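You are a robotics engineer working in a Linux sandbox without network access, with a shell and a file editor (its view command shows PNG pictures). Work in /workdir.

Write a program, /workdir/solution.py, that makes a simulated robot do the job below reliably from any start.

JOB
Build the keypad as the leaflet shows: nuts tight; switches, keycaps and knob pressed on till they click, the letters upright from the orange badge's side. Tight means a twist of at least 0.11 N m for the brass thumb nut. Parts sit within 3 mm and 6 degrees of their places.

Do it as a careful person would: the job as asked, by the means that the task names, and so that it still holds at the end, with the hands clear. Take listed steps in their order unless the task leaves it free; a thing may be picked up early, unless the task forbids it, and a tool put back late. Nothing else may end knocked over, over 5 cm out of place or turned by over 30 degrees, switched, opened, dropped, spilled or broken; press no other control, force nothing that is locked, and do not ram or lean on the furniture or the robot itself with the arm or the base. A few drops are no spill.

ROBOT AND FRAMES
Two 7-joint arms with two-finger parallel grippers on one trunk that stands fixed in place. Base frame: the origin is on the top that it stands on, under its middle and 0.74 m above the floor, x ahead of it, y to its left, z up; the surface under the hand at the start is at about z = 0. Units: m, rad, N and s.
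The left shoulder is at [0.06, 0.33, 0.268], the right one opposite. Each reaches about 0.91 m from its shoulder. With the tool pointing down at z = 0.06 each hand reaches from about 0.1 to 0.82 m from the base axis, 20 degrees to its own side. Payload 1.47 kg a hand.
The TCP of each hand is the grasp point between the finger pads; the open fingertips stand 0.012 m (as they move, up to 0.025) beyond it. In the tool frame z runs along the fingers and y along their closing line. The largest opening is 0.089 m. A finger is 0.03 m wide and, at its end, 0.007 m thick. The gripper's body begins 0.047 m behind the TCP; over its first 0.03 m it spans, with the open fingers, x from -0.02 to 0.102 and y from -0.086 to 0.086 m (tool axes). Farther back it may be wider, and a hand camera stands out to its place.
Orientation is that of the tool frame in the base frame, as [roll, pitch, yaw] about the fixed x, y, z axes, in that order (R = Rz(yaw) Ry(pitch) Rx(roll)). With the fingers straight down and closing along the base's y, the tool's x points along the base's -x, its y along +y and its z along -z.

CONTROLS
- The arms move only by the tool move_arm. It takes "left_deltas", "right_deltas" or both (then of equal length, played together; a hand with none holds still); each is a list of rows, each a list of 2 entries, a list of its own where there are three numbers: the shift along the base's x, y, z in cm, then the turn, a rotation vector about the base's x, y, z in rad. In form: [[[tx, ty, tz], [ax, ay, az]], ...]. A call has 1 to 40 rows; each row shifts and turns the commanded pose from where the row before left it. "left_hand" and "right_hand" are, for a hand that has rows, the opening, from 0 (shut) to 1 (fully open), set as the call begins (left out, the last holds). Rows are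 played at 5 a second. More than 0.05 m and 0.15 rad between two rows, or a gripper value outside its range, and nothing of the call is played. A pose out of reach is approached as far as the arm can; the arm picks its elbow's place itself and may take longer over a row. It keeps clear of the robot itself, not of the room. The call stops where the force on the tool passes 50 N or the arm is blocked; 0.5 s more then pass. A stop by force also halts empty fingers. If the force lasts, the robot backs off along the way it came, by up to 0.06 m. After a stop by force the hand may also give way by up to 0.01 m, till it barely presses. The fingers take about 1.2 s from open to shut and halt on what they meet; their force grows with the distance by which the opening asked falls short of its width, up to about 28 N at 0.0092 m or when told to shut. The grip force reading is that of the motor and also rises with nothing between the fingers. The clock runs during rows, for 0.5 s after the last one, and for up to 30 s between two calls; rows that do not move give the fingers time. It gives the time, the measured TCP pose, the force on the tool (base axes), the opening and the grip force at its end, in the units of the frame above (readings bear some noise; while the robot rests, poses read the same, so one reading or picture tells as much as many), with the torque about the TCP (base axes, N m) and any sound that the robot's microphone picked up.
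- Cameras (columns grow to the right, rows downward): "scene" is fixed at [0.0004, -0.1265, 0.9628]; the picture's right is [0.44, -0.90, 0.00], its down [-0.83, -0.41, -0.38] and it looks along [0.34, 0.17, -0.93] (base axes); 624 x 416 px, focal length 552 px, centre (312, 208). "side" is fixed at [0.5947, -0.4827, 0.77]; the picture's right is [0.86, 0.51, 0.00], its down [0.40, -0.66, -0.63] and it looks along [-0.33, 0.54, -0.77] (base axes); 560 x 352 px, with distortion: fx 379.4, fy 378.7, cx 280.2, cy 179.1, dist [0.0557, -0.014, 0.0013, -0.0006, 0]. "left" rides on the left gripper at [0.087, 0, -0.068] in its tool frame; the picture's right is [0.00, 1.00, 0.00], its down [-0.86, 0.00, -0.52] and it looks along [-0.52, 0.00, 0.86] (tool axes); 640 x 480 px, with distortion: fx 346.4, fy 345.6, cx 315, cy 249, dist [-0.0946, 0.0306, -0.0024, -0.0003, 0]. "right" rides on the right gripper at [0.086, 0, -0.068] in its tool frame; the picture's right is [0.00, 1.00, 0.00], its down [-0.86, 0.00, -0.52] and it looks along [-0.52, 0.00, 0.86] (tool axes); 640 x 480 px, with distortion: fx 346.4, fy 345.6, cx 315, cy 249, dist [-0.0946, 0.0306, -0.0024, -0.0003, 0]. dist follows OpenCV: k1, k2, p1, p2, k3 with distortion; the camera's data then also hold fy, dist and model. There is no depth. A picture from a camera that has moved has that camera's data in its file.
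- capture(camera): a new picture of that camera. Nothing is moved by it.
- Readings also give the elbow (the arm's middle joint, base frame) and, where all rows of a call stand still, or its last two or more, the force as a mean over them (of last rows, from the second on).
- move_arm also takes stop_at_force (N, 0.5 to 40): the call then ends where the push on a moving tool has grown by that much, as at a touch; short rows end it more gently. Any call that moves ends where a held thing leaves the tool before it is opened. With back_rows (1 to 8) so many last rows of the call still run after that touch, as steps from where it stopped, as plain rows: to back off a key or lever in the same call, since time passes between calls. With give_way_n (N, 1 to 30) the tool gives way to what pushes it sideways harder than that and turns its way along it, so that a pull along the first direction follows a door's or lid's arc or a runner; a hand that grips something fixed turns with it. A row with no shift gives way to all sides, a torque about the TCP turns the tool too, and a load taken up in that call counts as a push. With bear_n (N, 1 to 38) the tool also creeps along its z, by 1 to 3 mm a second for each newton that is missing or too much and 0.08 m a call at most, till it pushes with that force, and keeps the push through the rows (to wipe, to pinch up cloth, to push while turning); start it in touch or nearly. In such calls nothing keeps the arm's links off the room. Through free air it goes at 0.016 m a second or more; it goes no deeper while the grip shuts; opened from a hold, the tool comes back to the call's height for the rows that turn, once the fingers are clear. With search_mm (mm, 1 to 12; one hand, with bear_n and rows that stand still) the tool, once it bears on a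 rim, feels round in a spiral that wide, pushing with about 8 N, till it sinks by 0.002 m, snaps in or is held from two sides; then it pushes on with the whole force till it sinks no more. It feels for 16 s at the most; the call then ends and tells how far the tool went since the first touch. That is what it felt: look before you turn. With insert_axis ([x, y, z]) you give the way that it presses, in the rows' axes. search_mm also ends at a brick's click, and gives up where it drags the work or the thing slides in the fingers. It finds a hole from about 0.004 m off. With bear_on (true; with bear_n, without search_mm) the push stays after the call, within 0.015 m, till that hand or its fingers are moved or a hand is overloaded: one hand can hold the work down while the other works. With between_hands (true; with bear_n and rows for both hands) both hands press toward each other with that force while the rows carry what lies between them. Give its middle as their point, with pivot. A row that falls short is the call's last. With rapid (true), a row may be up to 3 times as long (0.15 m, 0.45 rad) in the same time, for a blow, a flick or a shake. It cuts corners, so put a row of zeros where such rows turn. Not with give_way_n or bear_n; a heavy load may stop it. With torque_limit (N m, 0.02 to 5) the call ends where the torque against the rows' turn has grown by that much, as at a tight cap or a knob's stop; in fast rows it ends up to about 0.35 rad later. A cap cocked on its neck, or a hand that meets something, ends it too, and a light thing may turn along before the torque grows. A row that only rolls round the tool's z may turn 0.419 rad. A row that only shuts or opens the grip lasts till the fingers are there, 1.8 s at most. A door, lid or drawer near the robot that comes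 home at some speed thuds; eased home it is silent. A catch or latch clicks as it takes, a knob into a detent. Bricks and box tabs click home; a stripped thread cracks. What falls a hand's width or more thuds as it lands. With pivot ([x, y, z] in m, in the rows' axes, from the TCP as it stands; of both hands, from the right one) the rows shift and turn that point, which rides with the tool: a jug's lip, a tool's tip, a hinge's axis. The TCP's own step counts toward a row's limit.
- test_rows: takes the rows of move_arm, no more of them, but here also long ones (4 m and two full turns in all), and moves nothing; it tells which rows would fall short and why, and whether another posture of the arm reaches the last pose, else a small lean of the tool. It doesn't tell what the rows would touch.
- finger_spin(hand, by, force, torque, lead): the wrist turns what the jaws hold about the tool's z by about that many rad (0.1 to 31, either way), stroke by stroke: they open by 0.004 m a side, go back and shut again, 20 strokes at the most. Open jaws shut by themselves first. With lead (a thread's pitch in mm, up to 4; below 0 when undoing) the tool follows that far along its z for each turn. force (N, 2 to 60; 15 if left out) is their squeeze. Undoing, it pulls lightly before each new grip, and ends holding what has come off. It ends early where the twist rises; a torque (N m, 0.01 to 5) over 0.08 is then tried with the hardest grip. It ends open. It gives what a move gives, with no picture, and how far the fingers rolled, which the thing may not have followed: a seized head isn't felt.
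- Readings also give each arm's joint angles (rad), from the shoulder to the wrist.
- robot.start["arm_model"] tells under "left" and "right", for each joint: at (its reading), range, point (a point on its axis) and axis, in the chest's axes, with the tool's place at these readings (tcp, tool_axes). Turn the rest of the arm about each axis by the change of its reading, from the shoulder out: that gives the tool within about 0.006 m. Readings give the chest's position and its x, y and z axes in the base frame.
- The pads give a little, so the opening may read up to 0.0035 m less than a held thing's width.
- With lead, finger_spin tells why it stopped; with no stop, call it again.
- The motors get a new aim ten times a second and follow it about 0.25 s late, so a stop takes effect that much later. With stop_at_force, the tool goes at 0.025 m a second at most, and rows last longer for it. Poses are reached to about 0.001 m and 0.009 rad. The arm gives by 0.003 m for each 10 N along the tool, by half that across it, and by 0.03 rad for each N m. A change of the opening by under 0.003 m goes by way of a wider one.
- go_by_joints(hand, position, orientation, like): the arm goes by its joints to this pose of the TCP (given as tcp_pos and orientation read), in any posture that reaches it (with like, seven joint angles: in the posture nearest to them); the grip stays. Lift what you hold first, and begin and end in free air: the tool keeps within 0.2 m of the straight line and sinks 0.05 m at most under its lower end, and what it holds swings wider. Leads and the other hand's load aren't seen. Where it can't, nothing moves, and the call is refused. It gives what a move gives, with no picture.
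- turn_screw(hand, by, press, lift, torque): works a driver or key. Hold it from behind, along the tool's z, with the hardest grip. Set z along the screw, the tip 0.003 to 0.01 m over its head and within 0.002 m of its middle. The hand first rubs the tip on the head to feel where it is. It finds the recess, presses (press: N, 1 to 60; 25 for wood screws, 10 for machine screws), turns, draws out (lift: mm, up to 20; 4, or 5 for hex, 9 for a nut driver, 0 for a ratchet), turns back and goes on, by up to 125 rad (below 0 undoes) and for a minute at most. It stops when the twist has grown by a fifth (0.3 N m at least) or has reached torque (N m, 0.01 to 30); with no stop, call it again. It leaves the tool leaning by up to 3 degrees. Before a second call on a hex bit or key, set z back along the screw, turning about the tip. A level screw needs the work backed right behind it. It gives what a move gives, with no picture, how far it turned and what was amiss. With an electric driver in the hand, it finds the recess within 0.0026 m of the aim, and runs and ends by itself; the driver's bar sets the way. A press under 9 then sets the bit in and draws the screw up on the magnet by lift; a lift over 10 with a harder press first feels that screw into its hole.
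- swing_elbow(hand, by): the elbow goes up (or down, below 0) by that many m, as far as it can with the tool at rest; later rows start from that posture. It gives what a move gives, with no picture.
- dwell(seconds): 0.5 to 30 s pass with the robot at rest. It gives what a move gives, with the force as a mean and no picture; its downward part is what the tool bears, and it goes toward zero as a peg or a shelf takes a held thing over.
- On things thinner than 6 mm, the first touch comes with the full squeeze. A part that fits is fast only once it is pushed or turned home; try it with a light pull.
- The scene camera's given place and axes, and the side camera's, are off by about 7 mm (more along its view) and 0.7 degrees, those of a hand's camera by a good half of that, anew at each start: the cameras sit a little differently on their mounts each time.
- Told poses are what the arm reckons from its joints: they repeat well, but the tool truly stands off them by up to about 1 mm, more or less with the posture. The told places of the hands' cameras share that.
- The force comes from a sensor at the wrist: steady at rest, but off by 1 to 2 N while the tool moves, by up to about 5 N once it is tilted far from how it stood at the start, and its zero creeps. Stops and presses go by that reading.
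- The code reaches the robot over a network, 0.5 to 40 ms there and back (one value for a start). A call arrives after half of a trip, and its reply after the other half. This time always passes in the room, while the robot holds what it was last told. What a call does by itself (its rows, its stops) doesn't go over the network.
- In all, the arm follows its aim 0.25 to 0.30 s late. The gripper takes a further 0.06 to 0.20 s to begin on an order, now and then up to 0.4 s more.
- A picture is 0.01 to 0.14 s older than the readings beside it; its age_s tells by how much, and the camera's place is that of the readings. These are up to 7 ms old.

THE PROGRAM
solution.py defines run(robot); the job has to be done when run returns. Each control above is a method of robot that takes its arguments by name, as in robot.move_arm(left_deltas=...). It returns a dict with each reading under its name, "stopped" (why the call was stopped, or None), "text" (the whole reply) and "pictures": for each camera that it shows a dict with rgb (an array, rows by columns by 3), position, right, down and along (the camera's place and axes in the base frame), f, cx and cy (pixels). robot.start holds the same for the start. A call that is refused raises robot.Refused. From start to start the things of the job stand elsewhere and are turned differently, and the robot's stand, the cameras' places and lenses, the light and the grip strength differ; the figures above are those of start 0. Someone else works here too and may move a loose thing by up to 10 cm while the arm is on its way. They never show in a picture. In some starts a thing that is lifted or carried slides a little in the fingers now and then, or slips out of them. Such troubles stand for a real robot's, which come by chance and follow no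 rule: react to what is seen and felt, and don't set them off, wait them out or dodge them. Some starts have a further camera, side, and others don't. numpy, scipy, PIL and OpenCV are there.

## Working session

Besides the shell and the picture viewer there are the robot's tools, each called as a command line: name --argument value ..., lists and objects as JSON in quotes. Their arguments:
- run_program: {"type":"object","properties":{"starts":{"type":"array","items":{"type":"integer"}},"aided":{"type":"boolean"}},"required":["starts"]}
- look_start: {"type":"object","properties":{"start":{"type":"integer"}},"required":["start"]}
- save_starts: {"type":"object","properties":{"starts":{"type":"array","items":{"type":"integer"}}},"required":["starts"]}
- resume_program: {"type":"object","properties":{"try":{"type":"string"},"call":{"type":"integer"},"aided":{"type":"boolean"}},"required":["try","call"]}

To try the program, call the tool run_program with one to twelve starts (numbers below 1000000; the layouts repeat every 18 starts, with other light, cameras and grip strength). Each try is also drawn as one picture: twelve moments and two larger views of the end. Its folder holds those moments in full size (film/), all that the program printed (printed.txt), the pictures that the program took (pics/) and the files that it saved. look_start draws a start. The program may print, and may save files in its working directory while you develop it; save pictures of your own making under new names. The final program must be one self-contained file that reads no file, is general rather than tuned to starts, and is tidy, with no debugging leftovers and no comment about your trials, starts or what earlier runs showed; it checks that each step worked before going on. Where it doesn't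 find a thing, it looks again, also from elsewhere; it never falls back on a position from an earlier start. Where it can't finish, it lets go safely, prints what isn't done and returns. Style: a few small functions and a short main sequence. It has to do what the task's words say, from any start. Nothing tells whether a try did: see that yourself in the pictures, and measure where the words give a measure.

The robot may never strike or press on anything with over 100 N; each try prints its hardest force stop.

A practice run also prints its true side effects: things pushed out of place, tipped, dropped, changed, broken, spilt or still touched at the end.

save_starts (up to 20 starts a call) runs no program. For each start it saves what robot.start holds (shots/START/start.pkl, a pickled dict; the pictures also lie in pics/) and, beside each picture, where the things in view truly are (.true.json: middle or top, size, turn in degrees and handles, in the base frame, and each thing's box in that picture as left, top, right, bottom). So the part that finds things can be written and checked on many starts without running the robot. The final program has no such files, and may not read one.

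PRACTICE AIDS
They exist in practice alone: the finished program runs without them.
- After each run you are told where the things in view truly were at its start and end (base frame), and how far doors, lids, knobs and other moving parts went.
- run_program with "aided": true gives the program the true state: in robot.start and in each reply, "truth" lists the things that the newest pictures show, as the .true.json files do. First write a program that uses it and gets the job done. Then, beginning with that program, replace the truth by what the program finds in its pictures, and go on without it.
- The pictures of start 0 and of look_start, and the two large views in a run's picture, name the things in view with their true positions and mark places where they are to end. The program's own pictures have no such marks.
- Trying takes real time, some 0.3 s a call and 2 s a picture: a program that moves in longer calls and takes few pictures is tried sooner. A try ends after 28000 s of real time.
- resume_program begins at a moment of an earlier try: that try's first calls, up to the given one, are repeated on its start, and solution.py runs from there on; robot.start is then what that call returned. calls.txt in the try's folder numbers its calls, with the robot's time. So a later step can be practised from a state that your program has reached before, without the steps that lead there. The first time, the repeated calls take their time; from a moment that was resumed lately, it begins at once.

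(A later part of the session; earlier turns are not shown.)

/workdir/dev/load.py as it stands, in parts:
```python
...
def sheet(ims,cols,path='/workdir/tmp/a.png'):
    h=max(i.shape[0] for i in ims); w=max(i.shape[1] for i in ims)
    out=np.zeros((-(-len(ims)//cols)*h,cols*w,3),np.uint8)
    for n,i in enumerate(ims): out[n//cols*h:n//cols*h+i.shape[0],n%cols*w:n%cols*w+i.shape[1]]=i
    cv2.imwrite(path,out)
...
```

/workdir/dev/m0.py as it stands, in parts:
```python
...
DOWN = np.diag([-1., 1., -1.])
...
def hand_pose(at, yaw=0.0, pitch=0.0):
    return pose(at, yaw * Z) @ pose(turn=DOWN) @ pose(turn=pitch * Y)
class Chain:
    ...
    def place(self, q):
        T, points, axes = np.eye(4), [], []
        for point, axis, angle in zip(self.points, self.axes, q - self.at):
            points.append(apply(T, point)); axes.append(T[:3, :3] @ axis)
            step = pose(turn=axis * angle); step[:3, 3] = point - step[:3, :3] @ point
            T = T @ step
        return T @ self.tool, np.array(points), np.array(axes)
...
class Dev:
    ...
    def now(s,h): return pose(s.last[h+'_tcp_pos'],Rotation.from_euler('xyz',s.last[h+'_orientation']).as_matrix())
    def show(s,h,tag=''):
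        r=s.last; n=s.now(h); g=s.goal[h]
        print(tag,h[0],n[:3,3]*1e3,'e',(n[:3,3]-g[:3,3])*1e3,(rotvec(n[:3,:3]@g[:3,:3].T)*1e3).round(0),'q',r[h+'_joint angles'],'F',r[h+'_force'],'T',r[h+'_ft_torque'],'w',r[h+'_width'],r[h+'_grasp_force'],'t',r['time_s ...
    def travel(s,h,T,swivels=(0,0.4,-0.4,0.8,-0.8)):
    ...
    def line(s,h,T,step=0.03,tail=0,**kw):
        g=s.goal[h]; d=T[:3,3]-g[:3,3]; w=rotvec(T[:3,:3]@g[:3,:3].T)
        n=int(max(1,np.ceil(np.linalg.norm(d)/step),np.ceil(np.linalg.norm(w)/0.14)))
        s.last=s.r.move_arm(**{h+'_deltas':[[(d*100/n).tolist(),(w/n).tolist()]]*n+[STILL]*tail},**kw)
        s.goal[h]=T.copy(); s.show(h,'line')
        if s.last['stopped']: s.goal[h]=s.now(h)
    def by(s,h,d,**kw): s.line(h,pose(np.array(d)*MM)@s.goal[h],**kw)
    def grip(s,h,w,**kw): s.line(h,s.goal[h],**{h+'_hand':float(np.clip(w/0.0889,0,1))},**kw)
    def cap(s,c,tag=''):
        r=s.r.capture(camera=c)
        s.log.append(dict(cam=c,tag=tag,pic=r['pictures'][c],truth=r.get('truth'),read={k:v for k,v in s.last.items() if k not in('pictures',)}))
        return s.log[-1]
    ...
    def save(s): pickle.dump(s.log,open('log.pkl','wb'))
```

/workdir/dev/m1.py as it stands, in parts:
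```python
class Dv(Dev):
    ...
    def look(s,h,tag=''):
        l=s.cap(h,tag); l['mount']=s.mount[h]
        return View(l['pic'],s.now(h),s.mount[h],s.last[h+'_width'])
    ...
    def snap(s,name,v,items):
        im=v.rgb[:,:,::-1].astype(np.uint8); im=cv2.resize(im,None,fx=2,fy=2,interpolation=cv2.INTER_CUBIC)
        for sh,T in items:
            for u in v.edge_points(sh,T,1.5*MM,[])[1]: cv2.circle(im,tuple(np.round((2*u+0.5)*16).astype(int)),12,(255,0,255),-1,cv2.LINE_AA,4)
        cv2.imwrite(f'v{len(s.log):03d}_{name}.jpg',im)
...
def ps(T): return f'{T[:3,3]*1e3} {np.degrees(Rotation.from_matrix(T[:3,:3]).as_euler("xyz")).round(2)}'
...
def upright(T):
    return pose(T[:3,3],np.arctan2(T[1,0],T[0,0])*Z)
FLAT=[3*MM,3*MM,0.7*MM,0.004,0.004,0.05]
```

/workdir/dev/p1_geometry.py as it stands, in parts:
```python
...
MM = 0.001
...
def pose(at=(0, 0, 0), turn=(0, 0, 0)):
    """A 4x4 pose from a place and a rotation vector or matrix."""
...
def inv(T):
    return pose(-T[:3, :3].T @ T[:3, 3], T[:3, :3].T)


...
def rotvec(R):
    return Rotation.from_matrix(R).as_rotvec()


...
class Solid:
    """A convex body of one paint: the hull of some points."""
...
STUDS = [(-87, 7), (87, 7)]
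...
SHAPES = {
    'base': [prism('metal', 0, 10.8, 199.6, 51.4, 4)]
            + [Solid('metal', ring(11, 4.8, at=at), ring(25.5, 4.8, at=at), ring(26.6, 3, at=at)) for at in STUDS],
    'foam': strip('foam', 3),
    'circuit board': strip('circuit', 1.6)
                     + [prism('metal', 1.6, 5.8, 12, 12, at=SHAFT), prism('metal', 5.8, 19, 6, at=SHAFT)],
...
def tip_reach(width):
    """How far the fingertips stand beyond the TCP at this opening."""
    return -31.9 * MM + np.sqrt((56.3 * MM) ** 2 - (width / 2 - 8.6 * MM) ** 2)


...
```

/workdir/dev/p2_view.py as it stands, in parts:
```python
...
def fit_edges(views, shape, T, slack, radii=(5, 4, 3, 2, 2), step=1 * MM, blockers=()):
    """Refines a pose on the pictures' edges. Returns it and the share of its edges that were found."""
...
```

View /workdir/runs/006_start4/v024_done.jpg

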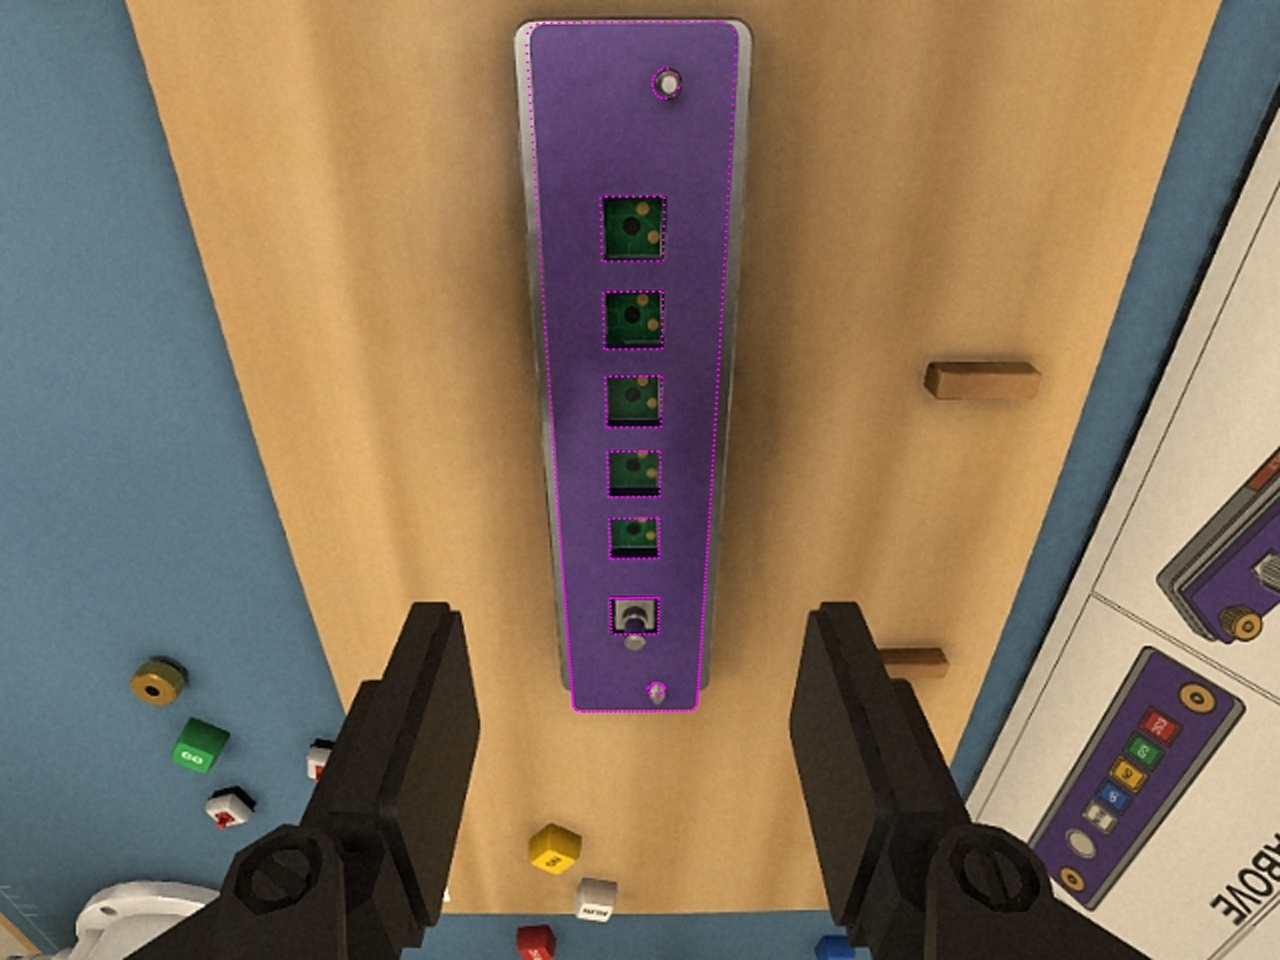

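```bash
cd /workdir; cat > dev/m2.py <<'E'
LEVELS={'foam':0.0117,'circuit board':0.0147,'plate':0.0163}; TOP=0.0213
def stack(level):
    s=list(SHAPES['base'])
    for k,z in LEVELS.items():
        if z<level-1e-4: s+=[Solid(o.paint,o.corners+[0,0,z]) for o in SHAPES[k]]
    return s
def resume(robot,start,run):
    st=pickle.load(open(f'/workdir/shots/{start}/start.pkl','rb'))
    robot.start['arm_model']=st['arm_model']; robot.start['chest position']=st['chest position']
    b=Dv(robot); b.mount=pickle.load(open(f'/workdir/runs/{run}/mount.pkl','rb'))
    return b
def exact(b,h,T,up=0.006,tol=0.25e-3,tries=4):
    aim=T.copy()
    for k in range(tries):
        b.line(h,aim); n=b.now(h)
        e=T[:3,3]-n[:3,3]; w=rotvec(T[:3,:3]@n[:3,:3].T)
        if np.hypot(*e[:2])<tol and abs(w[2])<0.005: break
        if k<tries-1:
            aim=pose(e*[0.7,0.7,0])@aim
            b.line(h,pose([0,0,up])@aim)
    return aim
def pick(b,h,key,T,w,tipz,yaws,squeeze=0.02):
    sh=SHAPES[key]
    for yaw in yaws:
        G=T@pose([0,0,tipz+tip_reach(w)],yaw*Z)@pose(turn=DOWN)
        if b.travel(h,pose([0,0,0.06])@G): break
    b.grip(h,w+0.02)
    v=b.look(h,key); T,q=fit_edges([v],sh,T,[4*MM,4*MM,0.5*MM,0.004,0.004,0.1],(8,5,3,2,2),0.7*MM); print(key,ps(T),q); b.snap(key,v,[(sh,T)])
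    T=upright(T); G=T@pose([0,0,tipz+tip_reach(w)],yaw*Z)@pose(turn=DOWN)
    b.grip(h,w+0.008)
    b.line(h,pose([0,0,0.015])@G); b.line(h,G,step=0.005,stop_at_force=4)
    b.grip(h,w-squeeze); b.by(h,[0,0,0]); H=inv(b.now(h))@T; print('H0',ps(H))
    b.by(h,[0,0,60])
    v=b.look(h,'held'); T,q=fit_edges([v],sh,v.tool@H,[2*MM,0.5*MM,1*MM,0.01,0.03,0.01],(6,4,3,2,2),0.7*MM); H=inv(v.tool)@T; print('held',ps(H),q); b.snap('held',v,[(sh,T)])
    return H
def over(b,h,key,H,B,place):
    sh=SHAPES[key]; st=stack(1)
    P=B@place@inv(H)
    b.travel(h,pose([0,0,0.05])@P)
    v=b.look(h,'over'); T,q=fit_edges([v],sh,v.tool@H,[2*MM,0.5*MM,1*MM,0.01,0.03,0.01],(4,3,2,2),0.7*MM); H=inv(v.tool)@T; print('held',ps(H),q)
    B,q=fit_edges([v],st,B,FLAT,(6,4,3,2,2),1.5*MM,[(T,sh)]); print('base',ps(B),q); b.snap('over',v,[(sh,T),(st,B)])
    return H,upright(B)
def at(x,y,z=0,yaw=0): return pose([x*MM,y*MM,z*MM],np.radians(yaw)*Z)
def call(b,h,name,**kw):
    b.last=getattr(b.r,name)(**kw); b.show(h,name); b.goal[h]=b.now(h)
E
cat > dev/e5.py <<'E'
def run(robot):
    b=resume(robot,4,'006_start4'); B=at(315,0,8,-90)
    for h,T,stud in (('left',at(220,297,0,0),STUDS[0]),('right',at(127,-110,0,0),STUDS[1])):
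        H=pick(b,h,'nut',T,0.0177,0.0035,(0,) if h=='left' else (np.pi/2,))
        H=pose(H[:3,3],DOWN)
        H,B=over(b,h,'nut',H,B,at(*stud,27,90))
        H=pose(H[:3,3],DOWN)
        aim=exact(b,h,B@at(*stud,30,90)@inv(H))
        v=b.look(h,'near'); b.snap('near',v,[(SHAPES['nut'],v.tool@H),(stack(1),B)])
        b.line(h,pose([0,0,-0.010])@aim,step=0.001,stop_at_force=4)
        print('nut z above base',(inv(B)@b.now(h)@H)[:3,3]*1e3)
        v=b.look(h,'down'); b.snap('down',v,[(SHAPES['nut'],v.tool@H),(stack(1),B)])
        for k in range(3):
            call(b,h,'finger_spin',hand=h,by=20,force=15,torque=0.15,lead=0.8)
            print(b.last['text'])
            v=b.look(h,'spun'); b.snap('spun',v,[(SHAPES['nut'],B@at(*stud,21.3)),(stack(1),B)]); print([t for t in b.log[-1]['truth'] if 'nut' in t['name'] or 'base' in t['name']])
            if 'twist' in b.last['text'] or b.last['stopped']: break
        b.by(h,[0,0,80])
        b.travel(h,hand_pose([0.25,0.4 if h=='left' else -0.35,0.2],0.0))
    b.save()
E
cat dev/p1_geometry.py dev/p2_view.py dev/m0.py dev/m1.py dev/m2.py dev/e5.py > solution.py
```

```text
(no output)
```

resume_program --try "006_start4" --call 87 --aided true

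```text
start 4: the program ran to its end; ended at 307 s after 53 calls; force stops 0; side effects: none; picture: runs/007_start4/film.png
truly, at the start (base frame, m): keypad base middle [0.315, 0.0, 0.022], turned -90.0 degrees; foam strip middle [0.413, 0.07, 0.019], turned -90.0 degrees; keypad circuit board middle [0.413, -0.15, 0.027], turned -90.0 degrees; switch plate middle [0.335, 0.238, 0.02], turned 0.0 degrees; brass thumb nut middle [0.22, 0.297, 0.006], turned -108.0 degrees; brass thumb nut middle [0.127, -0.11, 0.006], turned 77.0 degrees; key switch middle [0.319, 0.191, 0.016], turned -125.0 degrees; key switch middle [0.184, -0.157, 0.008], turned -104.0 degrees; key switch middle [0.176, 0.126, 0.008], turned 19.0 degrees; key switch middle [0.129, -0.192, 0.008], turned 20.0 degrees; key switch middle [0.148, -0.233, 0.008], turned -63.0 degrees; red keycap middle [0.26, -0.317, 0.006], turned 102.0 degrees; green keycap middle [0.13, -0.149, 0.006], turned -35.0 degrees; yellow keycap middle [0.278, -0.209, 0.014], turned 51.0 degrees; blue keycap middle [0.429, -0.334, 0.006], turned -99.0 degrees; white keycap middle [0.295, -0.254, 0.014], turned 165.0 degrees
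truly, at the end (base frame, m): keypad base middle [0.314, 0.0, 0.022], turned -91.0 degrees; foam strip middle [0.314, -0.001, 0.021], turned -91.0 degrees; keypad circuit board middle [0.314, 0.0, 0.033], turned -90.0 degrees; switch plate middle [0.314, 0.0, 0.027], turned -91.0 degrees; brass thumb nut middle [0.22, 0.297, 0.006], turned -108.0 degrees; brass thumb nut middle [0.32, -0.087, 0.035], turned 17.0 degrees; key switch middle [0.319, 0.191, 0.016], turned -125.0 degrees; key switch middle [0.184, -0.157, 0.008], turned -104.0 degrees; key switch middle [0.176, 0.126, 0.008], turned 19.0 degrees; key switch middle [0.129, -0.192, 0.008], turned 20.0 degrees; key switch middle [0.148, -0.233, 0.008], turned -63.0 degrees; red keycap middle [0.26, -0.317, 0.006], turned 102.0 degrees; green keycap middle [0.13, -0.149, 0.006], turned -35.0 degrees; yellow keycap middle [0.278, -0.209, 0.014], turned 51.0 degrees; blue keycap middle [0.429, -0.334, 0.006], turned -99.0 degrees; white keycap middle [0.295, -0.254, 0.014], turned 165.0 degrees
```

```bash
cd /workdir; cat runs/007_start4/out.txt | sed 's/ q \[[^]]*\]//' | grep -v '^left_\|^right_\|^chest' | cut -c1-600; ls runs/007_start4
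```

```text
no posture left [0.22  0.297 0.088]
line l [313.8   1.2 127.4] e [ 0.1 -0.1  0. ] [ 2. -0.  0.] F [0.0, 0.1, 0.3] T [-0.01, -0.01, 0.01] w 0.0376 0.1 t 99.2  []
nut [220. 297.   0.] [0. 0. 0.] 0.0
line l [313.8   1.2 127.4] e [ 0.1 -0.1  0. ] [ 2. -0.  0.] F [0.1, 0.1, -0.2] T [-0.02, 0.01, 0.0] w 0.0257 0.1 t 100.4  []
line l [237.4 241.   58.6] e [ 17.4   -56.     15.701] [  -0.    2. -294.] F [-0.5, -0.1, 0.0] T [0.01, -0.09, 0.02] w 0.0257 0.1 t 103.0  ["left hand out of reach, approached as far as the arm can: row 10 (row 10: the arm would meet the robot's body; short by 0.007 m and 0.035 rad)"]
line l [238.  240.6  58.3] e [ 18.    -56.4    30.401] [   2.    2. -296.] F [0.2, 0.2, 0.0] T [-0.02, 0.02, 0.0] w 0.0257 0.1 t 104.0  ["left hand out of reach, approached as far as the arm can: row 2 (row 2: the arm would meet the robot's body; short by 0.004 m and 0.0 rad)"]
line l [238.  240.6  58.2] e [ 18.    -56.4    30.301] [   2.    2. -296.] F [-0.2, 0.1, 0.5] T [0.0, -0.03, 0.01] w 0.0 22.6 t 105.1  []
line l [238.  240.6  58.2] e [ 18.    -56.4    30.301] [   2.    2. -296.] F [-0.3, 0.5, 0.0] T [-0.08, -0.05, 0.01] w 0.0 23.0 t 105.9  []
H0 [33.533 48.618 58.345] [179.88   0.08 163.06]
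line l [238.4 240.4 118.2] e [ 18.4   -56.6    30.301] [  -1.    0. -296.] F [-0.2, -0.1, 0.2] T [0.01, -0.02, 0.0] w 0.0 22.7 t 106.8  []
held [34.171 48.552 58.302] [179.86   0.12 163.07] 0.058868345
travel 7.4 [ 0.78 -0.06  0.    2.37 -0.    0.83 -2.36] l [356.4  38.  143.5] e [ 0.229 -0.448  0.198] [ 1.  2. -1.] F [-0.3, 0.2, 0.1] T [-0.02, -0.04, 0.01] w 0.0 22.6 t 113.6  []
held [34.185 48.609 58.176] [179.99   0.1  180.  ] 0.04576598
base [314.088   0.777   8.331] [  0.44   0.26 -89.93] 0.91768116
line l [354.9  39.   97.1] e [-0.328 -0.216  0.594] [ 2.  4. -2.] F [-0.3, 0.6, 0.2] T [-0.09, -0.06, 0.0] w 0.0 22.8 t 114.8  []
line l [355.1  39.2 102.4] e [-0.358 -0.167 -0.106] [ 2.  2. -2.] F [-0.1, 0.2, 0.0] T [-0.03, -0.01, 0.01] w 0.0 23.0 t 115.6  []
line l [355.5  39.1  96.9] e [ 0.042 -0.267  0.394] [ 1.  2. -2.] F [0.0, 0.0, 0.1] T [-0.02, 0.0, 0.01] w 0.0 22.8 t 116.3  []
line l [354.6  39.9 102.2] e [-0.668  0.452 -0.306] [ 1.  2. -2.] F [-0.2, -0.1, 0.3] T [0.02, -0.03, 0.0] w 0.0 22.7 t 117.1  []
line l [355.3  39.1  96.6] e [ 0.032 -0.348  0.094] [ 2.  4. -2.] F [-0.2, -0.1, 0.3] T [0.02, -0.03, 0.01] w 0.0 22.7 t 117.8  []
line l [354.6  39.5  86.1] e [-0.668  0.052 -0.406] [ 2.  4. -2.] F [0.1, 0.2, 0.2] T [-0.03, 0.02, 0.02] w 0.0 22.6 t 120.5  []
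nut z above base [-87.438   6.226  19.808]
finger_spin l [354.7  39.4  86.3] e [-0.568 -0.048 -0.206] [ 1.  2. -2.] F [-0.6, -0.1, 0.3] T [0.02, -0.09, 0.01] w 0.0 22.3 t 122.6 the jaws are shut, and hold nothing ['fingers rolled: 0.0', 'strokes: 0']
time_s: 122.6
fingers rolled: 0.0
strokes: 0
stopped: the jaws are shut, and hold nothing
[{'name': 'keypad base', 'centre': [0.315, 0.0, 0.022], 'size': [0.2, 0.052, 0.027], 'yaw': -90.0, 'tilt': 0, 'foot_top_z': [0.008, 0.035]}, {'name': 'brass thumb nut', 'centre': [0.22, 0.297, 0.006], 'size': [0.017, 0.017, 0.011], 'yaw': -108.0, 'tilt': 0, 'foot_top_z': [0.0, 0.011]}, {'name': 'brass thumb nut', 'centre': [0.127, -0.11, 0.006], 'size': [0.017, 0.017, 0.011], 'yaw': 77.0, 'tilt': 0, 'foot_top_z': [0.0, 0.011]}]
line l [354.1  39.7 166.9] e [-0.6  0.3  0.6] [-0.  0.  2.] F [-0.1, 0.0, 0.2] T [-0.01, -0.02, 0.01] w 0.0 22.2 t 123.9  []
travel 6.9 [-0.35 -1.03  0.    2.87 -0.    1.3   2.79] l [250.5 400.2 200.2] e [0.5 0.2 0.2] [-1. -2.  4.] F [-0.1, 0.6, 0.2] T [-0.08, -0.02, 0.01] w 0.0 22.5 t 130.3  []
travel 3.8 [ 1.28 -0.65  0.    3.04  0.    0.75  2.85] r [ 126.4 -109.7   88.5] e [-0.6    0.3    0.601] [-3. -1. -2.] F [0.2, 0.1, 0.2] T [-0.01, 0.05, -0.01] w 0.0561 0.0 t 133.1  []
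line r [ 126.3 -109.7   88.3] e [-0.7    0.3    0.401] [-4.  0. -3.] F [0.5, 0.0, 0.2] T [0.0, 0.08, 0.0] w 0.0373 0.0 t 134.2  []
nut [ 127.175 -111.477   -0.05 ] [ 0.02 -0.    0.02] 0.73043424
line r [ 126.3 -109.7   88.3] e [-0.7    0.3    0.401] [-4.  0. -3.] F [0.4, 0.1, 0.2] T [-0.01, 0.07, -0.01] w 0.0251 0.1 t 135.5  []
line r [ 127.  -111.3   43.8] e [-0.175  0.177  0.951] [-4.  0. -4.] F [0.6, 0.0, 0.1] T [0.01, 0.09, 0.0] w 0.0251 0.2 t 136.4  []
line r [ 126.9 -111.6   28. ] e [-0.275 -0.123  0.151] [-4.  0. -4.] F [0.1, -0.3, 0.1] T [0.03, 0.02, 0.0] w 0.0251 0.0 t 137.8  []
line r [ 126.9 -111.6   28. ] e [-0.275 -0.123  0.151] [-4.  0. -4.] F [0.4, -0.1, 0.6] T [0.0, 0.08, 0.0] w 0.0182 27.8 t 139.0  []
line r [ 126.9 -111.6   28. ] e [-0.275 -0.123  0.151] [-4.  0. -4.] F [0.4, 0.1, 0.5] T [-0.03, 0.06, 0.0] w 0.0182 28.2 t 139.7  []
H0 [-0.236 -0.286 28.05 ] [-179.77    0.02  -90.21]
line r [ 126.9 -111.8   87.7] e [-0.275 -0.323 -0.149] [-2.  2. -3.] F [0.3, -0.2, -0.3] T [0.02, 0.05, -0.02] w 0.0182 27.5 t 140.7  []
held [-0.251  0.06  27.69 ] [-179.59   -0.52  -90.22] 0.9544622
travel 10.5 [ 0.75 -0.19  0.    2.61  0.    0.72 -2.39] r [320.2 -85.9 113.6] e [-0.739  0.375  0.579] [-0. -0.  0.] F [0.5, -0.2, -0.4] T [0.03, 0.09, -0.02] w 0.0182 28.6 t 147.3  []
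held [-0.474 -0.05  28.01 ] [-179.98    0.12  179.99] 0.92218834
base [313.508  -0.758   8.019] [ -0.11  -0.21 -90.24] 0.7295948
line r [319.3 -87.7  66.4] e [-0.371  0.034  0.371] [-1.  0. -2.] F [0.3, -0.1, 0.0] T [0.01, 0.05, -0.01] w 0.0182 27.9 t 148.7  []
line r [319.9 -87.2  72.1] e [-0.031  0.559  0.071] [-1.  0. -2.] F [0.2, -0.2, -0.2] T [0.03, 0.04, -0.01] w 0.0182 28.2 t 149.4  []
line r [319.1 -87.8  66.1] e [-0.831 -0.041  0.071] [-1.  0. -2.] F [0.2, 0.1, -0.2] T [-0.03, 0.04, -0.01] w 0.0182 27.8 t 150.2  []
line r [320.1 -86.8  72.5] e [-0.231  0.913  0.471] [-1.  0. -2.] F [0.5, 0.3, 0.0] T [-0.07, 0.09, -0.01] w 0.0182 28.1 t 151.0  []
line r [319.8 -87.5  66.4] e [-0.531  0.213  0.371] [-1.  0. -2.] F [0.5, 0.2, 0.1] T [-0.03, 0.07, -0.02] w 0.0182 27.7 t 151.7  []
line r [319.9 -87.4  72.2] e [-0.34   0.477  0.171] [-1.  0. -2.] F [0.4, -0.3, 0.0] T [0.04, 0.06, -0.01] w 0.0182 27.8 t 152.5  []
line r [319.8 -87.9  66. ] e [-0.44  -0.023 -0.029] [-1.  0. -2.] F [0.6, -0.1, 0.1] T [0.01, 0.09, -0.02] w 0.0182 27.2 t 153.2  []
line r [319.5 -87.8  61.9] e [-0.74   0.077  5.871] [-1.  2. -2.] F [-0.6, -0.3, -0.6] T [0.0, 0.16, 0.0] w 0.0175 28.1 t 155.0 stopped in row 6 (right hand): the force on the tool changed by as much as was asked; the commanded pose now lies on the row's line, as far along as the tool got []
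nut z above base [87.084  6.773 25.87 ]
finger_spin r [320.2 -88.4  58.9] e [ 0.7 -0.6 -3. ] [ -18.   -2. 1984.] F [0.3, -0.2, 0.2] T [0.02, 0.05, -0.03] w 0.0277 0.1 t 218.1  ['fingers rolled: 20.001', 'strokes: 7']
time_s: 218.1
fingers rolled: 20.001
strokes: 7
[{'name': 'keypad base', 'centre': [0.314, 0.0, 0.022], 'size': [0.2, 0.052, 0.027], 'yaw': -90.0, 'tilt': 0, 'foot_top_z': [0.008, 0.035]}, {'name': 'brass thumb nut', 'centre': [0.22, 0.297, 0.006], 'size': [0.017, 0.017, 0.011], 'yaw': -108.0, 'tilt': 0, 'foot_top_z': [0.0, 0.011]}, {'name': 'brass thumb nut', 'centre': [0.321, -0.087, 0.037], 'size': [0.017, 0.017, 0.011], 'yaw': -68.0, 'tilt': 0, 'foot_top_z': [0.032, 0.043]}]
finger_spin r [320.2 -87.3  57. ] e [ 0.   1.1 -1.9] [  -0.    7. -704.] F [0.3, -0.2, 0.0] T [0.02, 0.04, -0.02] w 0.0277 0.1 t 278.3  ['fingers rolled: 16.406', 'strokes: 6']
time_s: 278.3
fingers rolled: 16.406
strokes: 6
[{'name': 'keypad base', 'centre': [0.314, 0.0, 0.022], 'size': [0.2, 0.052, 0.027], 'yaw': -90.0, 'tilt': 0, 'foot_top_z': [0.008, 0.035]}, {'name': 'brass thumb nut', 'centre': [0.22, 0.297, 0.006], 'size': [0.017, 0.017, 0.011], 'yaw': -108.0, 'tilt': 0, 'foot_top_z': [0.0, 0.011]}, {'name': 'brass thumb nut', 'centre': [0.32, -0.087, 0.035], 'size': [0.017, 0.017, 0.011], 'yaw': 73.0, 'tilt': 0, 'foot_top_z': [0.03, 0.041]}]
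finger_spin r [319.9 -87.2  57.1] e [-0.3  0.1  0.1] [    4.   -52. -3082.] F [0.3, -0.3, -0.1] T [0.05, 0.04, -0.01] w 0.0277 0.1 t 301.0 the twist at the wrist rose to the torque asked for ['fingers rolled: 0.82', 'strokes: 2']
time_s: 301.0
fingers rolled: 0.82
strokes: 2
stopped: the twist at the wrist rose to the torque asked for
[{'name': 'keypad base', 'centre': [0.314, 0.0, 0.022], 'size': [0.2, 0.052, 0.027], 'yaw': -91.0, 'tilt': 0, 'foot_top_z': [0.008, 0.035]}, {'name': 'brass thumb nut', 'centre': [0.22, 0.297, 0.006], 'size': [0.017, 0.017, 0.011], 'yaw': -108.0, 'tilt': 0, 'foot_top_z': [0.0, 0.011]}, {'name': 'brass thumb nut', 'centre': [0.32, -0.087, 0.035], 'size': [0.017, 0.017, 0.011], 'yaw': 17.0, 'tilt': 0, 'foot_top_z': [0.029, 0.04]}]
line r [319.7 -87.5 137.3] e [-0.2 -0.3  0.2] [0. 0. 0.] F [0.3, -0.6, 0.2] T [0.08, 0.05, -0.01] w 0.0277 0.1 t 302.4  []
travel 4.3 [-0.61 -1.18  0.4   2.88  0.37  1.43  2.63] r [ 249.1 -349.7  200.3] e [-0.9  0.3  0.3] [-4.  0. -2.] F [0.7, -0.1, 0.4] T [0.02, 0.11, 0.0] w 0.0277 0.1 t 306.9  []
calls.txt
film
film.png
log.pkl
out.txt
pics
printed.txt
solution.py
v001_nut.jpg
v002_held.jpg
v003_over.jpg
v004_near.jpg
v005_down.jpg
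v006_spun.jpg
v007_nut.jpg
v008_held.jpg
v009_over.jpg
v010_near.jpg
v011_down.jpg
v012_spun.jpg
v013_spun.jpg
v014_spun.jpg
```

```bash
cd /workdir; python3 - <<'E'
exec(open('dev/load.py').read())
R='runs/007_start4/'
ims=[cv2.imread(R+f)[300:960,240:1040] for f in ['v007_nut.jpg','v009_over.jpg','v011_down.jpg','v014_spun.jpg']]
sheet(ims,2)
E
tail -5 runs/007_start4/calls.txt
```

```text
136 278.4 s capture
137 301.0 s finger_spin
138 301.1 s capture
139 302.4 s move_arm
140 306.9 s go_by_joints
```

View /workdir/tmp/a.png

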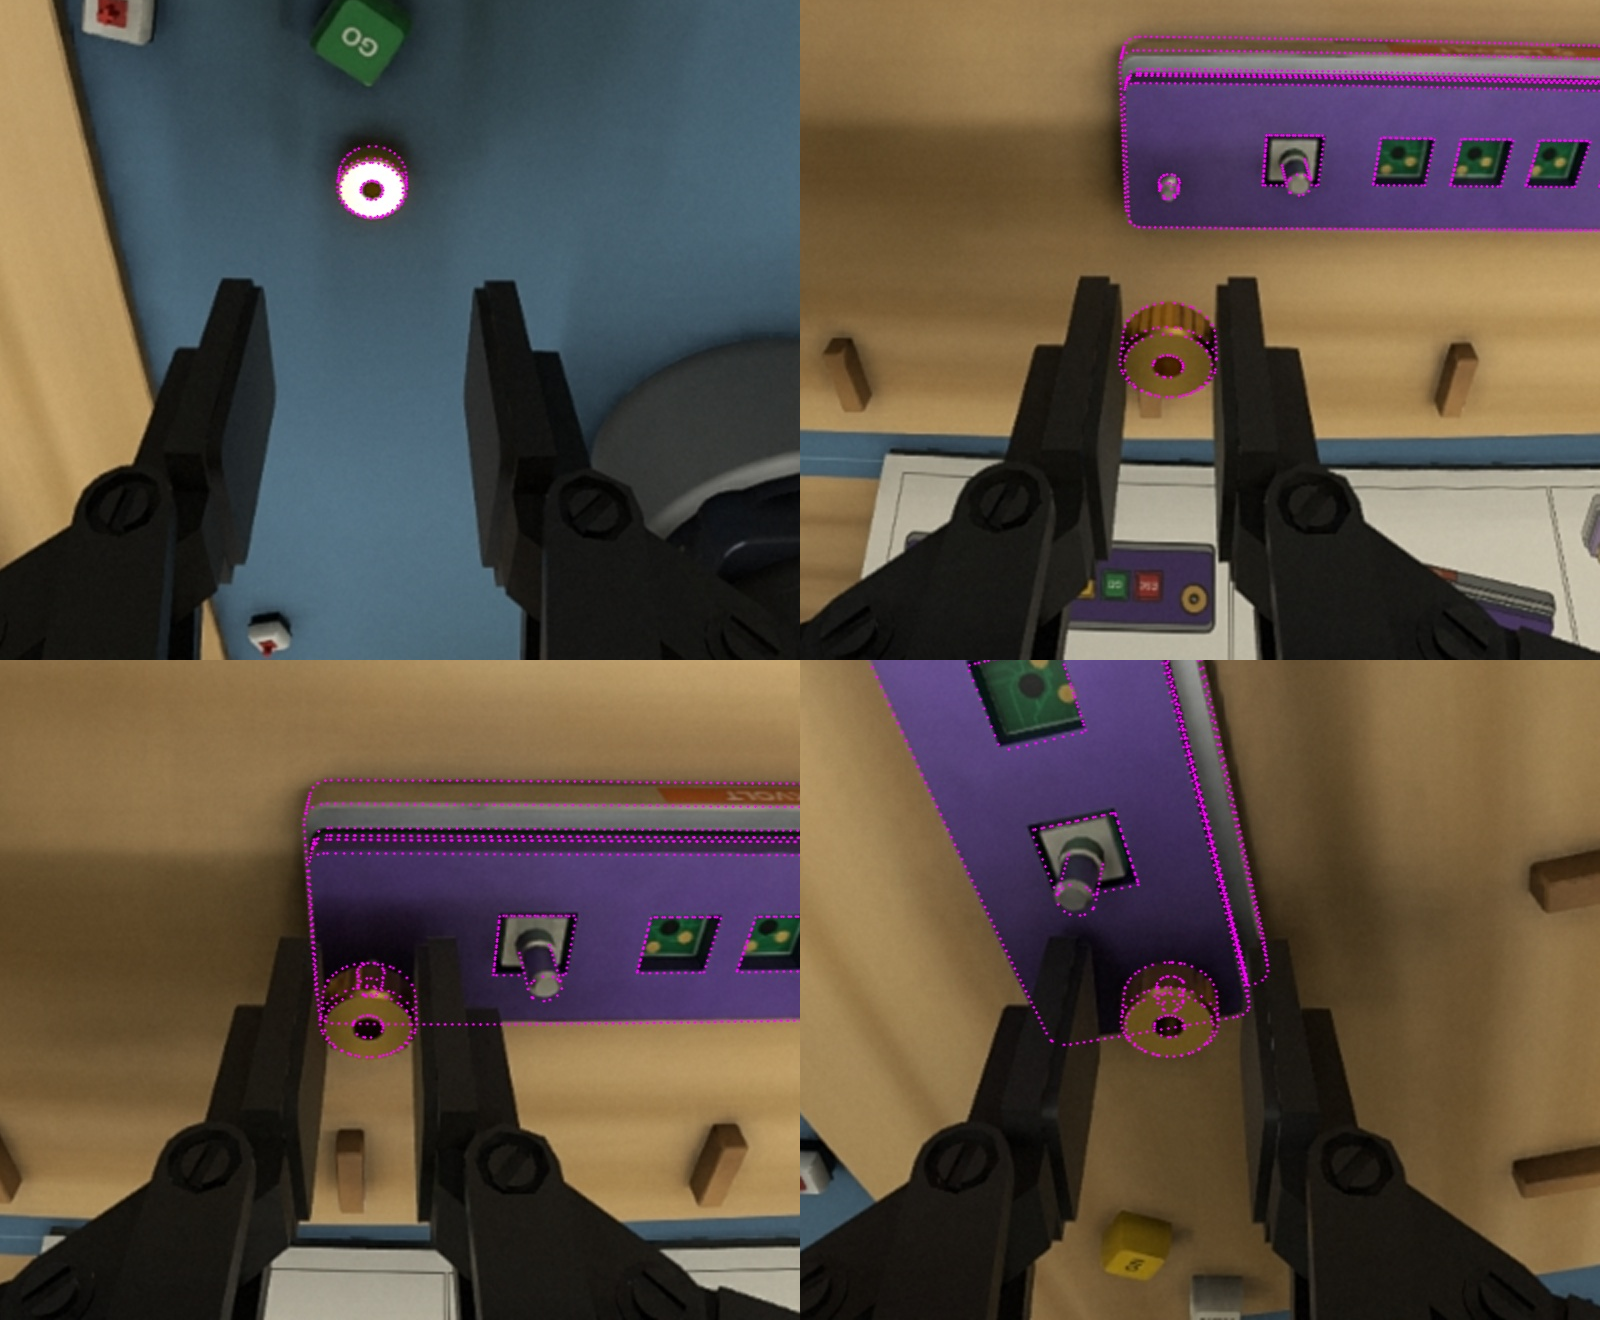

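```bash
cd /workdir
cat > dev/e6.py <<'E'
def run(robot):
    b=resume(robot,4,'006_start4'); B=at(314,0,8,-90.5); h='right'
    b.grip(h,0.0); b.by(h,[0,0,0],tail=2)
    for k in range(8): b.line(h,b.goal[h]@pose(turn=-0.015*Z),tail=3)
    for k in range(22):
        b.line(h,b.goal[h]@pose(turn=0.015*Z),tail=3)
        if abs(b.last[h+'_ft_torque'][2])>0.25: break
    b.grip(h,0.028); l=b.cap(h); print([t for t in l['truth'] if 'nut' in t['name'] or 'base' in t['name']])
    b.by(h,[0,0,80]); b.travel('left',hand_pose([0.2,0.55,0.3],0.0))
    T,stud=at(220,297,0,0),STUDS[0]
    H=pick(b,h,'nut',T,0.0177,0.0035,(np.pi/2,))
    H,B=over(b,h,'nut',pose(H[:3,3],DOWN),B,at(*stud,27,90))
    H=pose(H[:3,3],DOWN)
    aim=exact(b,h,B@at(*stud,30,90)@inv(H),tries=1)
    b.line(h,pose([0,0,-0.010])@aim,step=0.001,stop_at_force=4)
    print('nut z above base',(inv(B)@b.now(h)@H)[:3,3]*1e3)
    for k in range(4):
        call(b,h,'finger_spin',hand=h,by=31,force=10,torque=0.15,lead=0.8)
        v=b.look(h,'spun'); print([t for t in b.log[-1]['truth'] if 'nut' in t['name'] or 'base' in t['name']])
        if b.last['stopped']: break
    b.by(h,[0,0,80])
    b.save()
E
cat dev/p1_geometry.py dev/p2_view.py dev/m0.py dev/m1.py dev/m2.py dev/e6.py > solution.py
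```

```text
(no output)
```

resume_program --try "007_start4" --call 137 --aided true

```text
start 4: the program ran to its end; ended at 374 s after 55 calls; force stops 0; side effects: none; picture: runs/008_start4/film.png
truly, at the start (base frame, m): keypad base middle [0.315, 0.0, 0.022], turned -90.0 degrees; foam strip middle [0.413, 0.07, 0.019], turned -90.0 degrees; keypad circuit board middle [0.413, -0.15, 0.027], turned -90.0 degrees; switch plate middle [0.335, 0.238, 0.02], turned 0.0 degrees; brass thumb nut middle [0.22, 0.297, 0.006], turned -108.0 degrees; brass thumb nut middle [0.127, -0.11, 0.006], turned 77.0 degrees; key switch middle [0.319, 0.191, 0.016], turned -125.0 degrees; key switch middle [0.184, -0.157, 0.008], turned -104.0 degrees; key switch middle [0.176, 0.126, 0.008], turned 19.0 degrees; key switch middle [0.129, -0.192, 0.008], turned 20.0 degrees; key switch middle [0.148, -0.233, 0.008], turned -63.0 degrees; red keycap middle [0.26, -0.317, 0.006], turned 102.0 degrees; green keycap middle [0.13, -0.149, 0.006], turned -35.0 degrees; yellow keycap middle [0.278, -0.209, 0.014], turned 51.0 degrees; blue keycap middle [0.429, -0.334, 0.006], turned -99.0 degrees; white keycap middle [0.295, -0.254, 0.014], turned 165.0 degrees
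truly, at the end (base frame, m): keypad base middle [0.314, 0.0, 0.022], turned -91.0 degrees; foam strip middle [0.314, -0.001, 0.021], turned -91.0 degrees; keypad circuit board middle [0.314, 0.0, 0.033], turned -91.0 degrees; switch plate middle [0.314, 0.0, 0.027], turned -91.0 degrees; brass thumb nut middle [0.222, 0.299, 0.006], turned -103.0 degrees; brass thumb nut middle [0.32, -0.087, 0.035], turned 9.0 degrees; key switch middle [0.319, 0.191, 0.016], turned -125.0 degrees; key switch middle [0.184, -0.157, 0.008], turned -104.0 degrees; key switch middle [0.176, 0.126, 0.008], turned 19.0 degrees; key switch middle [0.129, -0.192, 0.008], turned 20.0 degrees; key switch middle [0.148, -0.233, 0.008], turned -63.0 degrees; red keycap middle [0.26, -0.317, 0.006], turned 102.0 degrees; green keycap middle [0.13, -0.149, 0.006], turned -35.0 degrees; yellow keycap middle [0.278, -0.209, 0.014], turned 51.0 degrees; blue keycap middle [0.429, -0.334, 0.006], turned -99.0 degrees; white keycap middle [0.295, -0.254, 0.014], turned 165.0 degrees
```

```bash
cd /workdir; cat > dev/o.sh <<'E'
#!/bin/bash
cat $(ls -d /workdir/runs/$1* | head -1)/out.txt | sed 's/ q \[[^]]*\]//; s/; the commanded pose now lies.*tool got//' | grep -v '^left_\|^right_\|^chest' | cut -c1-${2:-400}
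E
chmod +x dev/o.sh; dev/o.sh 008; tail -3 runs/008_start4/calls.txt
```

```text
line r [319.9 -87.5  57.3] e [0. 0. 0.] [0. 0. 0.] F [0.4, -0.7, 0.5] T [0.05, 0.08, -0.01] w 0.0172 28.1 t 302.2  []
line r [319.9 -87.5  57.3] e [0. 0. 0.] [0. 0. 0.] F [0.4, -0.4, 0.3] T [0.02, 0.04, 0.01] w 0.0172 28.2 t 303.4  []
line r [320.  -87.5  57.3] e [0.1 0.  0. ] [0. 1. 3.] F [0.4, -0.2, 0.1] T [0.05, 0.06, -0.05] w 0.0172 28.4 t 304.7  []
line r [319.9 -87.5  57.3] e [0. 0. 0.] [-1. -0.  6.] F [0.4, -0.9, 0.5] T [0.09, 0.07, -0.04] w 0.0172 28.1 t 306.1  []
line r [319.9 -87.5  57.3] e [0. 0. 0.] [-0. -2. -1.] F [0.4, -0.7, 0.4] T [0.11, 0.06, -0.05] w 0.0172 28.0 t 307.4  []
line r [319.9 -87.5  57.3] e [0. 0. 0.] [ 0. -2.  2.] F [0.3, -0.3, 0.5] T [0.05, 0.07, -0.05] w 0.0172 28.0 t 308.8  []
line r [319.9 -87.5  57.3] e [0. 0. 0.] [ 1. -3.  4.] F [0.6, -0.4, 0.8] T [0.02, 0.1, -0.02] w 0.0172 27.4 t 310.2  []
line r [319.9 -87.5  57.3] e [0. 0. 0.] [ 1. -3.  6.] F [0.5, -0.4, 0.7] T [0.03, 0.08, -0.03] w 0.0172 27.9 t 311.5  []
line r [319.9 -87.5  57.3] e [0. 0. 0.] [ 1. -3.  3.] F [0.8, 0.2, 0.4] T [0.05, 0.03, -0.04] w 0.0172 28.3 t 312.9  []
line r [319.9 -87.5  57.3] e [0. 0. 0.] [ 1. -3.  3.] F [0.5, -0.2, 0.5] T [0.05, 0.08, -0.05] w 0.0172 27.7 t 314.3  []
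line r [319.9 -87.5  57.3] e [0. 0. 0.] [ 1. -3. 11.] F [0.6, 0.0, 0.4] T [-0.04, 0.09, 0.04] w 0.0172 28.0 t 315.6  []
line r [319.9 -87.5  57.3] e [0. 0. 0.] [ 1. -3.  7.] F [0.1, 0.0, 0.5] T [-0.01, 0.04, 0.04] w 0.0172 28.0 t 317.0  []
line r [319.9 -87.5  57.3] e [0. 0. 0.] [ 0. -2.  4.] F [0.3, 0.1, 0.5] T [-0.04, 0.02, 0.03] w 0.0172 28.0 t 318.3  []
line r [319.9 -87.5  57.3] e [0. 0. 0.] [ 0. -2.  7.] F [0.6, 0.0, 0.4] T [-0.05, 0.08, 0.06] w 0.0172 27.5 t 319.7  []
line r [319.9 -87.5  57.3] e [0. 0. 0.] [-2. -1.  6.] F [0.5, -0.1, 0.7] T [-0.02, 0.08, 0.05] w 0.0172 28.1 t 321.1  []
line r [319.9 -87.4  57.3] e [0.  0.1 0. ] [-2. -1.  6.] F [0.5, 0.3, 0.0] T [-0.07, 0.08, 0.04] w 0.0172 27.6 t 322.4  []
line r [319.9 -87.4  57.3] e [0.  0.1 0. ] [-2. -1.  3.] F [-0.1, -0.3, 0.8] T [0.05, 0.03, 0.04] w 0.0172 28.0 t 323.8  []
line r [320.  -87.4  57.3] e [0.1 0.1 0. ] [-2.  1.  8.] F [0.7, -0.2, 0.3] T [0.03, 0.13, 0.08] w 0.0172 27.8 t 325.1  []
line r [320.  -87.4  57.3] e [0.1 0.1 0. ] [-2.  1.  6.] F [1.0, 0.2, 0.2] T [-0.04, 0.12, 0.08] w 0.0175 27.5 t 326.5  []
line r [320.  -87.4  57.3] e [0.1 0.1 0. ] [-2.  2.  6.] F [0.6, 0.0, 0.1] T [-0.03, 0.07, 0.06] w 0.0175 27.6 t 327.9  []
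line r [320.  -87.4  57.3] e [0.1 0.1 0. ] [-3.  4.  4.] F [0.3, -0.3, 0.4] T [0.02, 0.09, 0.04] w 0.0175 28.2 t 329.2  []
line r [319.9 -87.5  57.3] e [0. 0. 0.] [5. 1. 8.] F [0.3, 0.1, 0.1] T [-0.01, 0.08, 0.07] w 0.0175 27.9 t 330.6  []
line r [319.9 -87.5  57.3] e [0. 0. 0.] [3. 0. 8.] F [0.0, -0.9, 0.8] T [-0.03, 0.11, 0.04] w 0.0175 28.2 t 331.9  []
line r [319.9 -87.4  57.3] e [0.  0.1 0. ] [ 0. -4.  6.] F [0.3, -0.2, 0.4] T [0.02, 0.08, 0.07] w 0.0175 28.0 t 333.3  []
line r [319.9 -87.4  57.3] e [0.  0.1 0. ] [-0. -1.  6.] F [0.6, 0.0, 0.7] T [-0.03, 0.16, 0.06] w 0.0175 27.7 t 334.7  []
line r [319.9 -87.3  57.3] e [0.  0.2 0. ] [-0. -1.  3.] F [0.6, -0.4, 1.0] T [-0.06, 0.16, 0.08] w 0.0175 27.5 t 336.0  []
line r [319.9 -87.3  57.3] e [0.  0.2 0. ] [-1. -0. 10.] F [0.8, -0.5, 0.0] T [0.13, 0.13, 0.05] w 0.0175 27.7 t 337.4  []
line r [320.  -87.3  57.3] e [0.1 0.2 0. ] [-1.  2.  9.] F [1.0, -0.7, 0.1] T [0.1, 0.14, 0.04] w 0.0175 27.9 t 338.8  []
line r [320.  -87.3  57.3] e [0.1 0.2 0. ] [-2.  3.  8.] F [1.5, 0.0, 0.1] T [0.05, 0.21, 0.05] w 0.0175 28.0 t 340.1  []
line r [320.  -87.3  57.3] e [0.1 0.2 0. ] [-2.  5.  8.] F [1.0, -0.3, 0.2] T [0.08, 0.18, 0.05] w 0.0175 28.1 t 341.5  []
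line r [319.9 -87.2  57.3] e [0.  0.3 0. ] [-5. -1.  7.] F [0.7, 0.2, 0.5] T [-0.04, 0.09, 0.05] w 0.0175 28.2 t 342.8  []
line r [319.9 -87.2  57.3] e [0.  0.3 0. ] [-4.  1.  8.] F [0.7, 0.1, 0.2] T [-0.01, 0.08, 0.11] w 0.0175 27.8 t 344.2  []
line r [319.9 -87.2  57.2] e [ 0.   0.3 -0.1] [-4.  1.  6.] F [0.1, -0.2, 0.2] T [0.02, 0.02, -0.01] w 0.0277 0.0 t 345.6  []
[{'name': 'keypad base', 'centre': [0.314, 0.0, 0.022], 'size': [0.2, 0.052, 0.027], 'yaw': -91.0, 'tilt': 0, 'foot_top_z': [0.008, 0.035]}, {'name': 'brass thumb nut', 'centre': [0.22, 0.297, 0.006], 'size': [0.017, 0.017, 0.011], 'yaw': -108.0, 'tilt': 0, 'foot_top_z': [0.0, 0.011]}, {'name': 'brass thumb nut', 'centre': [0.32, -0.087, 0.035], 'size': [0.017, 0.017, 0.011], 'yaw': 9.0, 'tilt': 0
line r [321.  -87.5 136.9] e [ 1.1  0.  -0.4] [-6.  2.  6.] F [0.6, 0.0, -0.1] T [-0.01, 0.08, -0.01] w 0.0277 0.0 t 347.6  []
travel 2.0 [-1.   -0.77  0.    2.47 -0.    1.44  2.14] l [199.9 550.3 299.8] e [-0.1  0.3 -0.2] [-4. -3.  4.] F [-0.4, 0.6, -0.3] T [-0.09, -0.06, 0.02] w 0.0 22.6 t 349.0  []
refused it found no way there; nothing moved
refused it found no way there; nothing moved
refused it found no way there; nothing moved
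no posture right [0.22  0.297 0.088]
line r [321.  -87.4 136.9] e [ 1.1  0.1 -0.4] [-6.  2.  6.] F [0.1, 0.1, 0.2] T [-0.03, 0.02, 0.0] w 0.0376 0.1 t 350.0  []
nut [220. 297.   0.] [0. 0. 0.] 0.0
line r [321.  -87.4 136.8] e [ 1.1  0.1 -0.5] [-6.  2.  6.] F [0.5, 0.2, 0.1] T [-0.03, 0.08, 0.0] w 0.0257 0.1 t 351.2  []
line r [226.5 274.6  47.6] e [  6.5   -22.4     4.701] [  0.  -0. 155.] F [0.5, 0.0, 0.4] T [0.01, 0.07, 0.0] w 0.0257 0.0 t 355.8  ['right hand out of reach, approached as far as the arm can: row 20 (row 20: the arm would meet the other arm; short by 0.02 m and 0.14 rad)']
line r [226.4 274.7  32.9] e [  6.4   -22.3     5.001] [  0.  -0. 157.] F [0.3, -0.1, 0.2] T [0.01, 0.04, -0.01] w 0.0257 0.1 t 357.2  []
line r [226.5 274.7  32.8] e [  6.5   -22.3     4.901] [  0.  -0. 157.] F [0.2, -0.2, 0.0] T [0.02, 0.03, 0.0] w 0.0 22.8 t 358.3  []
line r [226.4 274.7  32.8] e [  6.4   -22.3     4.901] [  0.  -0. 157.] F [0.3, -0.2, 0.2] T [0.03, 0.04, 0.0] w 0.0 22.8 t 359.1  []
H0 [-23.026   2.853  32.799] [180.    -0.02 -81.02]
line r [225.6 274.3  93.1] e [  5.6   -22.7     5.201] [  1.  -0. 157.] F [0.2, -0.4, -0.5] T [0.05, 0.04, 0.0] w 0.0 22.5 t 360.1  []
held [-23.026   2.853  32.799] [180.    -0.02 -81.02] 0.0
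travel 8.4 [ 1.05  0.17  0.    2.17  0.    0.8  -2.08] r [298.9  84.4 117.7] e [ 0.191  0.116 -0.099] [ 4. -0. -2.] F [0.4, -0.3, 0.1] T [0.04, 0.05, 0.0] w 0.0 23.0 t 366.4  []
held [-23.026   2.853  32.799] [180.   0. 180.] 0.0
base [313.576  -0.826   8.011] [  0.04  -0.02 -90.92] 0.7777333
line r [299.1  82.9  70.6] e [ 0.201 -0.667 -0.21 ] [2. 2. 4.] F [0.3, -0.5, 0.3] T [0.08, 0.05, 0.0] w 0.0 22.7 t 367.5  []
line r [299.4  83.4  61.3] e [ 0.501 -0.167  0.49 ] [ 4. -0.  5.] F [0.3, 0.0, 0.0] T [0.0, 0.04, 0.0] w 0.0 22.3 t 370.3  []
nut z above base [-87.084   7.487  20.501]
finger_spin r [299.5  83.5  61.5] e [ 0.601 -0.067  0.69 ] [ 4. -0.  5.] F [0.3, -0.2, 0.2] T [0.03, 0.04, -0.01] w 0.0 23.1 t 372.4 the jaws are shut, and hold nothing ['fingers rolled: 0.0', 'strokes: 0']
[{'name': 'keypad base', 'centre': [0.314, 0.0, 0.022], 'size': [0.2, 0.052, 0.027], 'yaw': -91.0, 'tilt': 0, 'foot_top_z': [0.008, 0.035]}, {'name': 'brass thumb nut', 'centre': [0.222, 0.299, 0.006], 'size': [0.017, 0.017, 0.011], 'yaw': -103.0, 'tilt': 0, 'foot_top_z': [0.0, 0.011]}, {'name': 'brass thumb nut', 'centre': [0.32, -0.087, 0.035], 'size': [0.017, 0.017, 0.011], 'yaw': 9.0, 'tilt': 
line r [299.1  83.2 140.2] e [-0.4 -0.3 -1.3] [0. 0. 0.] F [0.4, -0.3, -0.2] T [0.03, 0.06, -0.02] w 0.0 22.8 t 373.5  []
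187 372.4 s finger_spin
188 372.4 s capture
189 373.5 s move_arm
```

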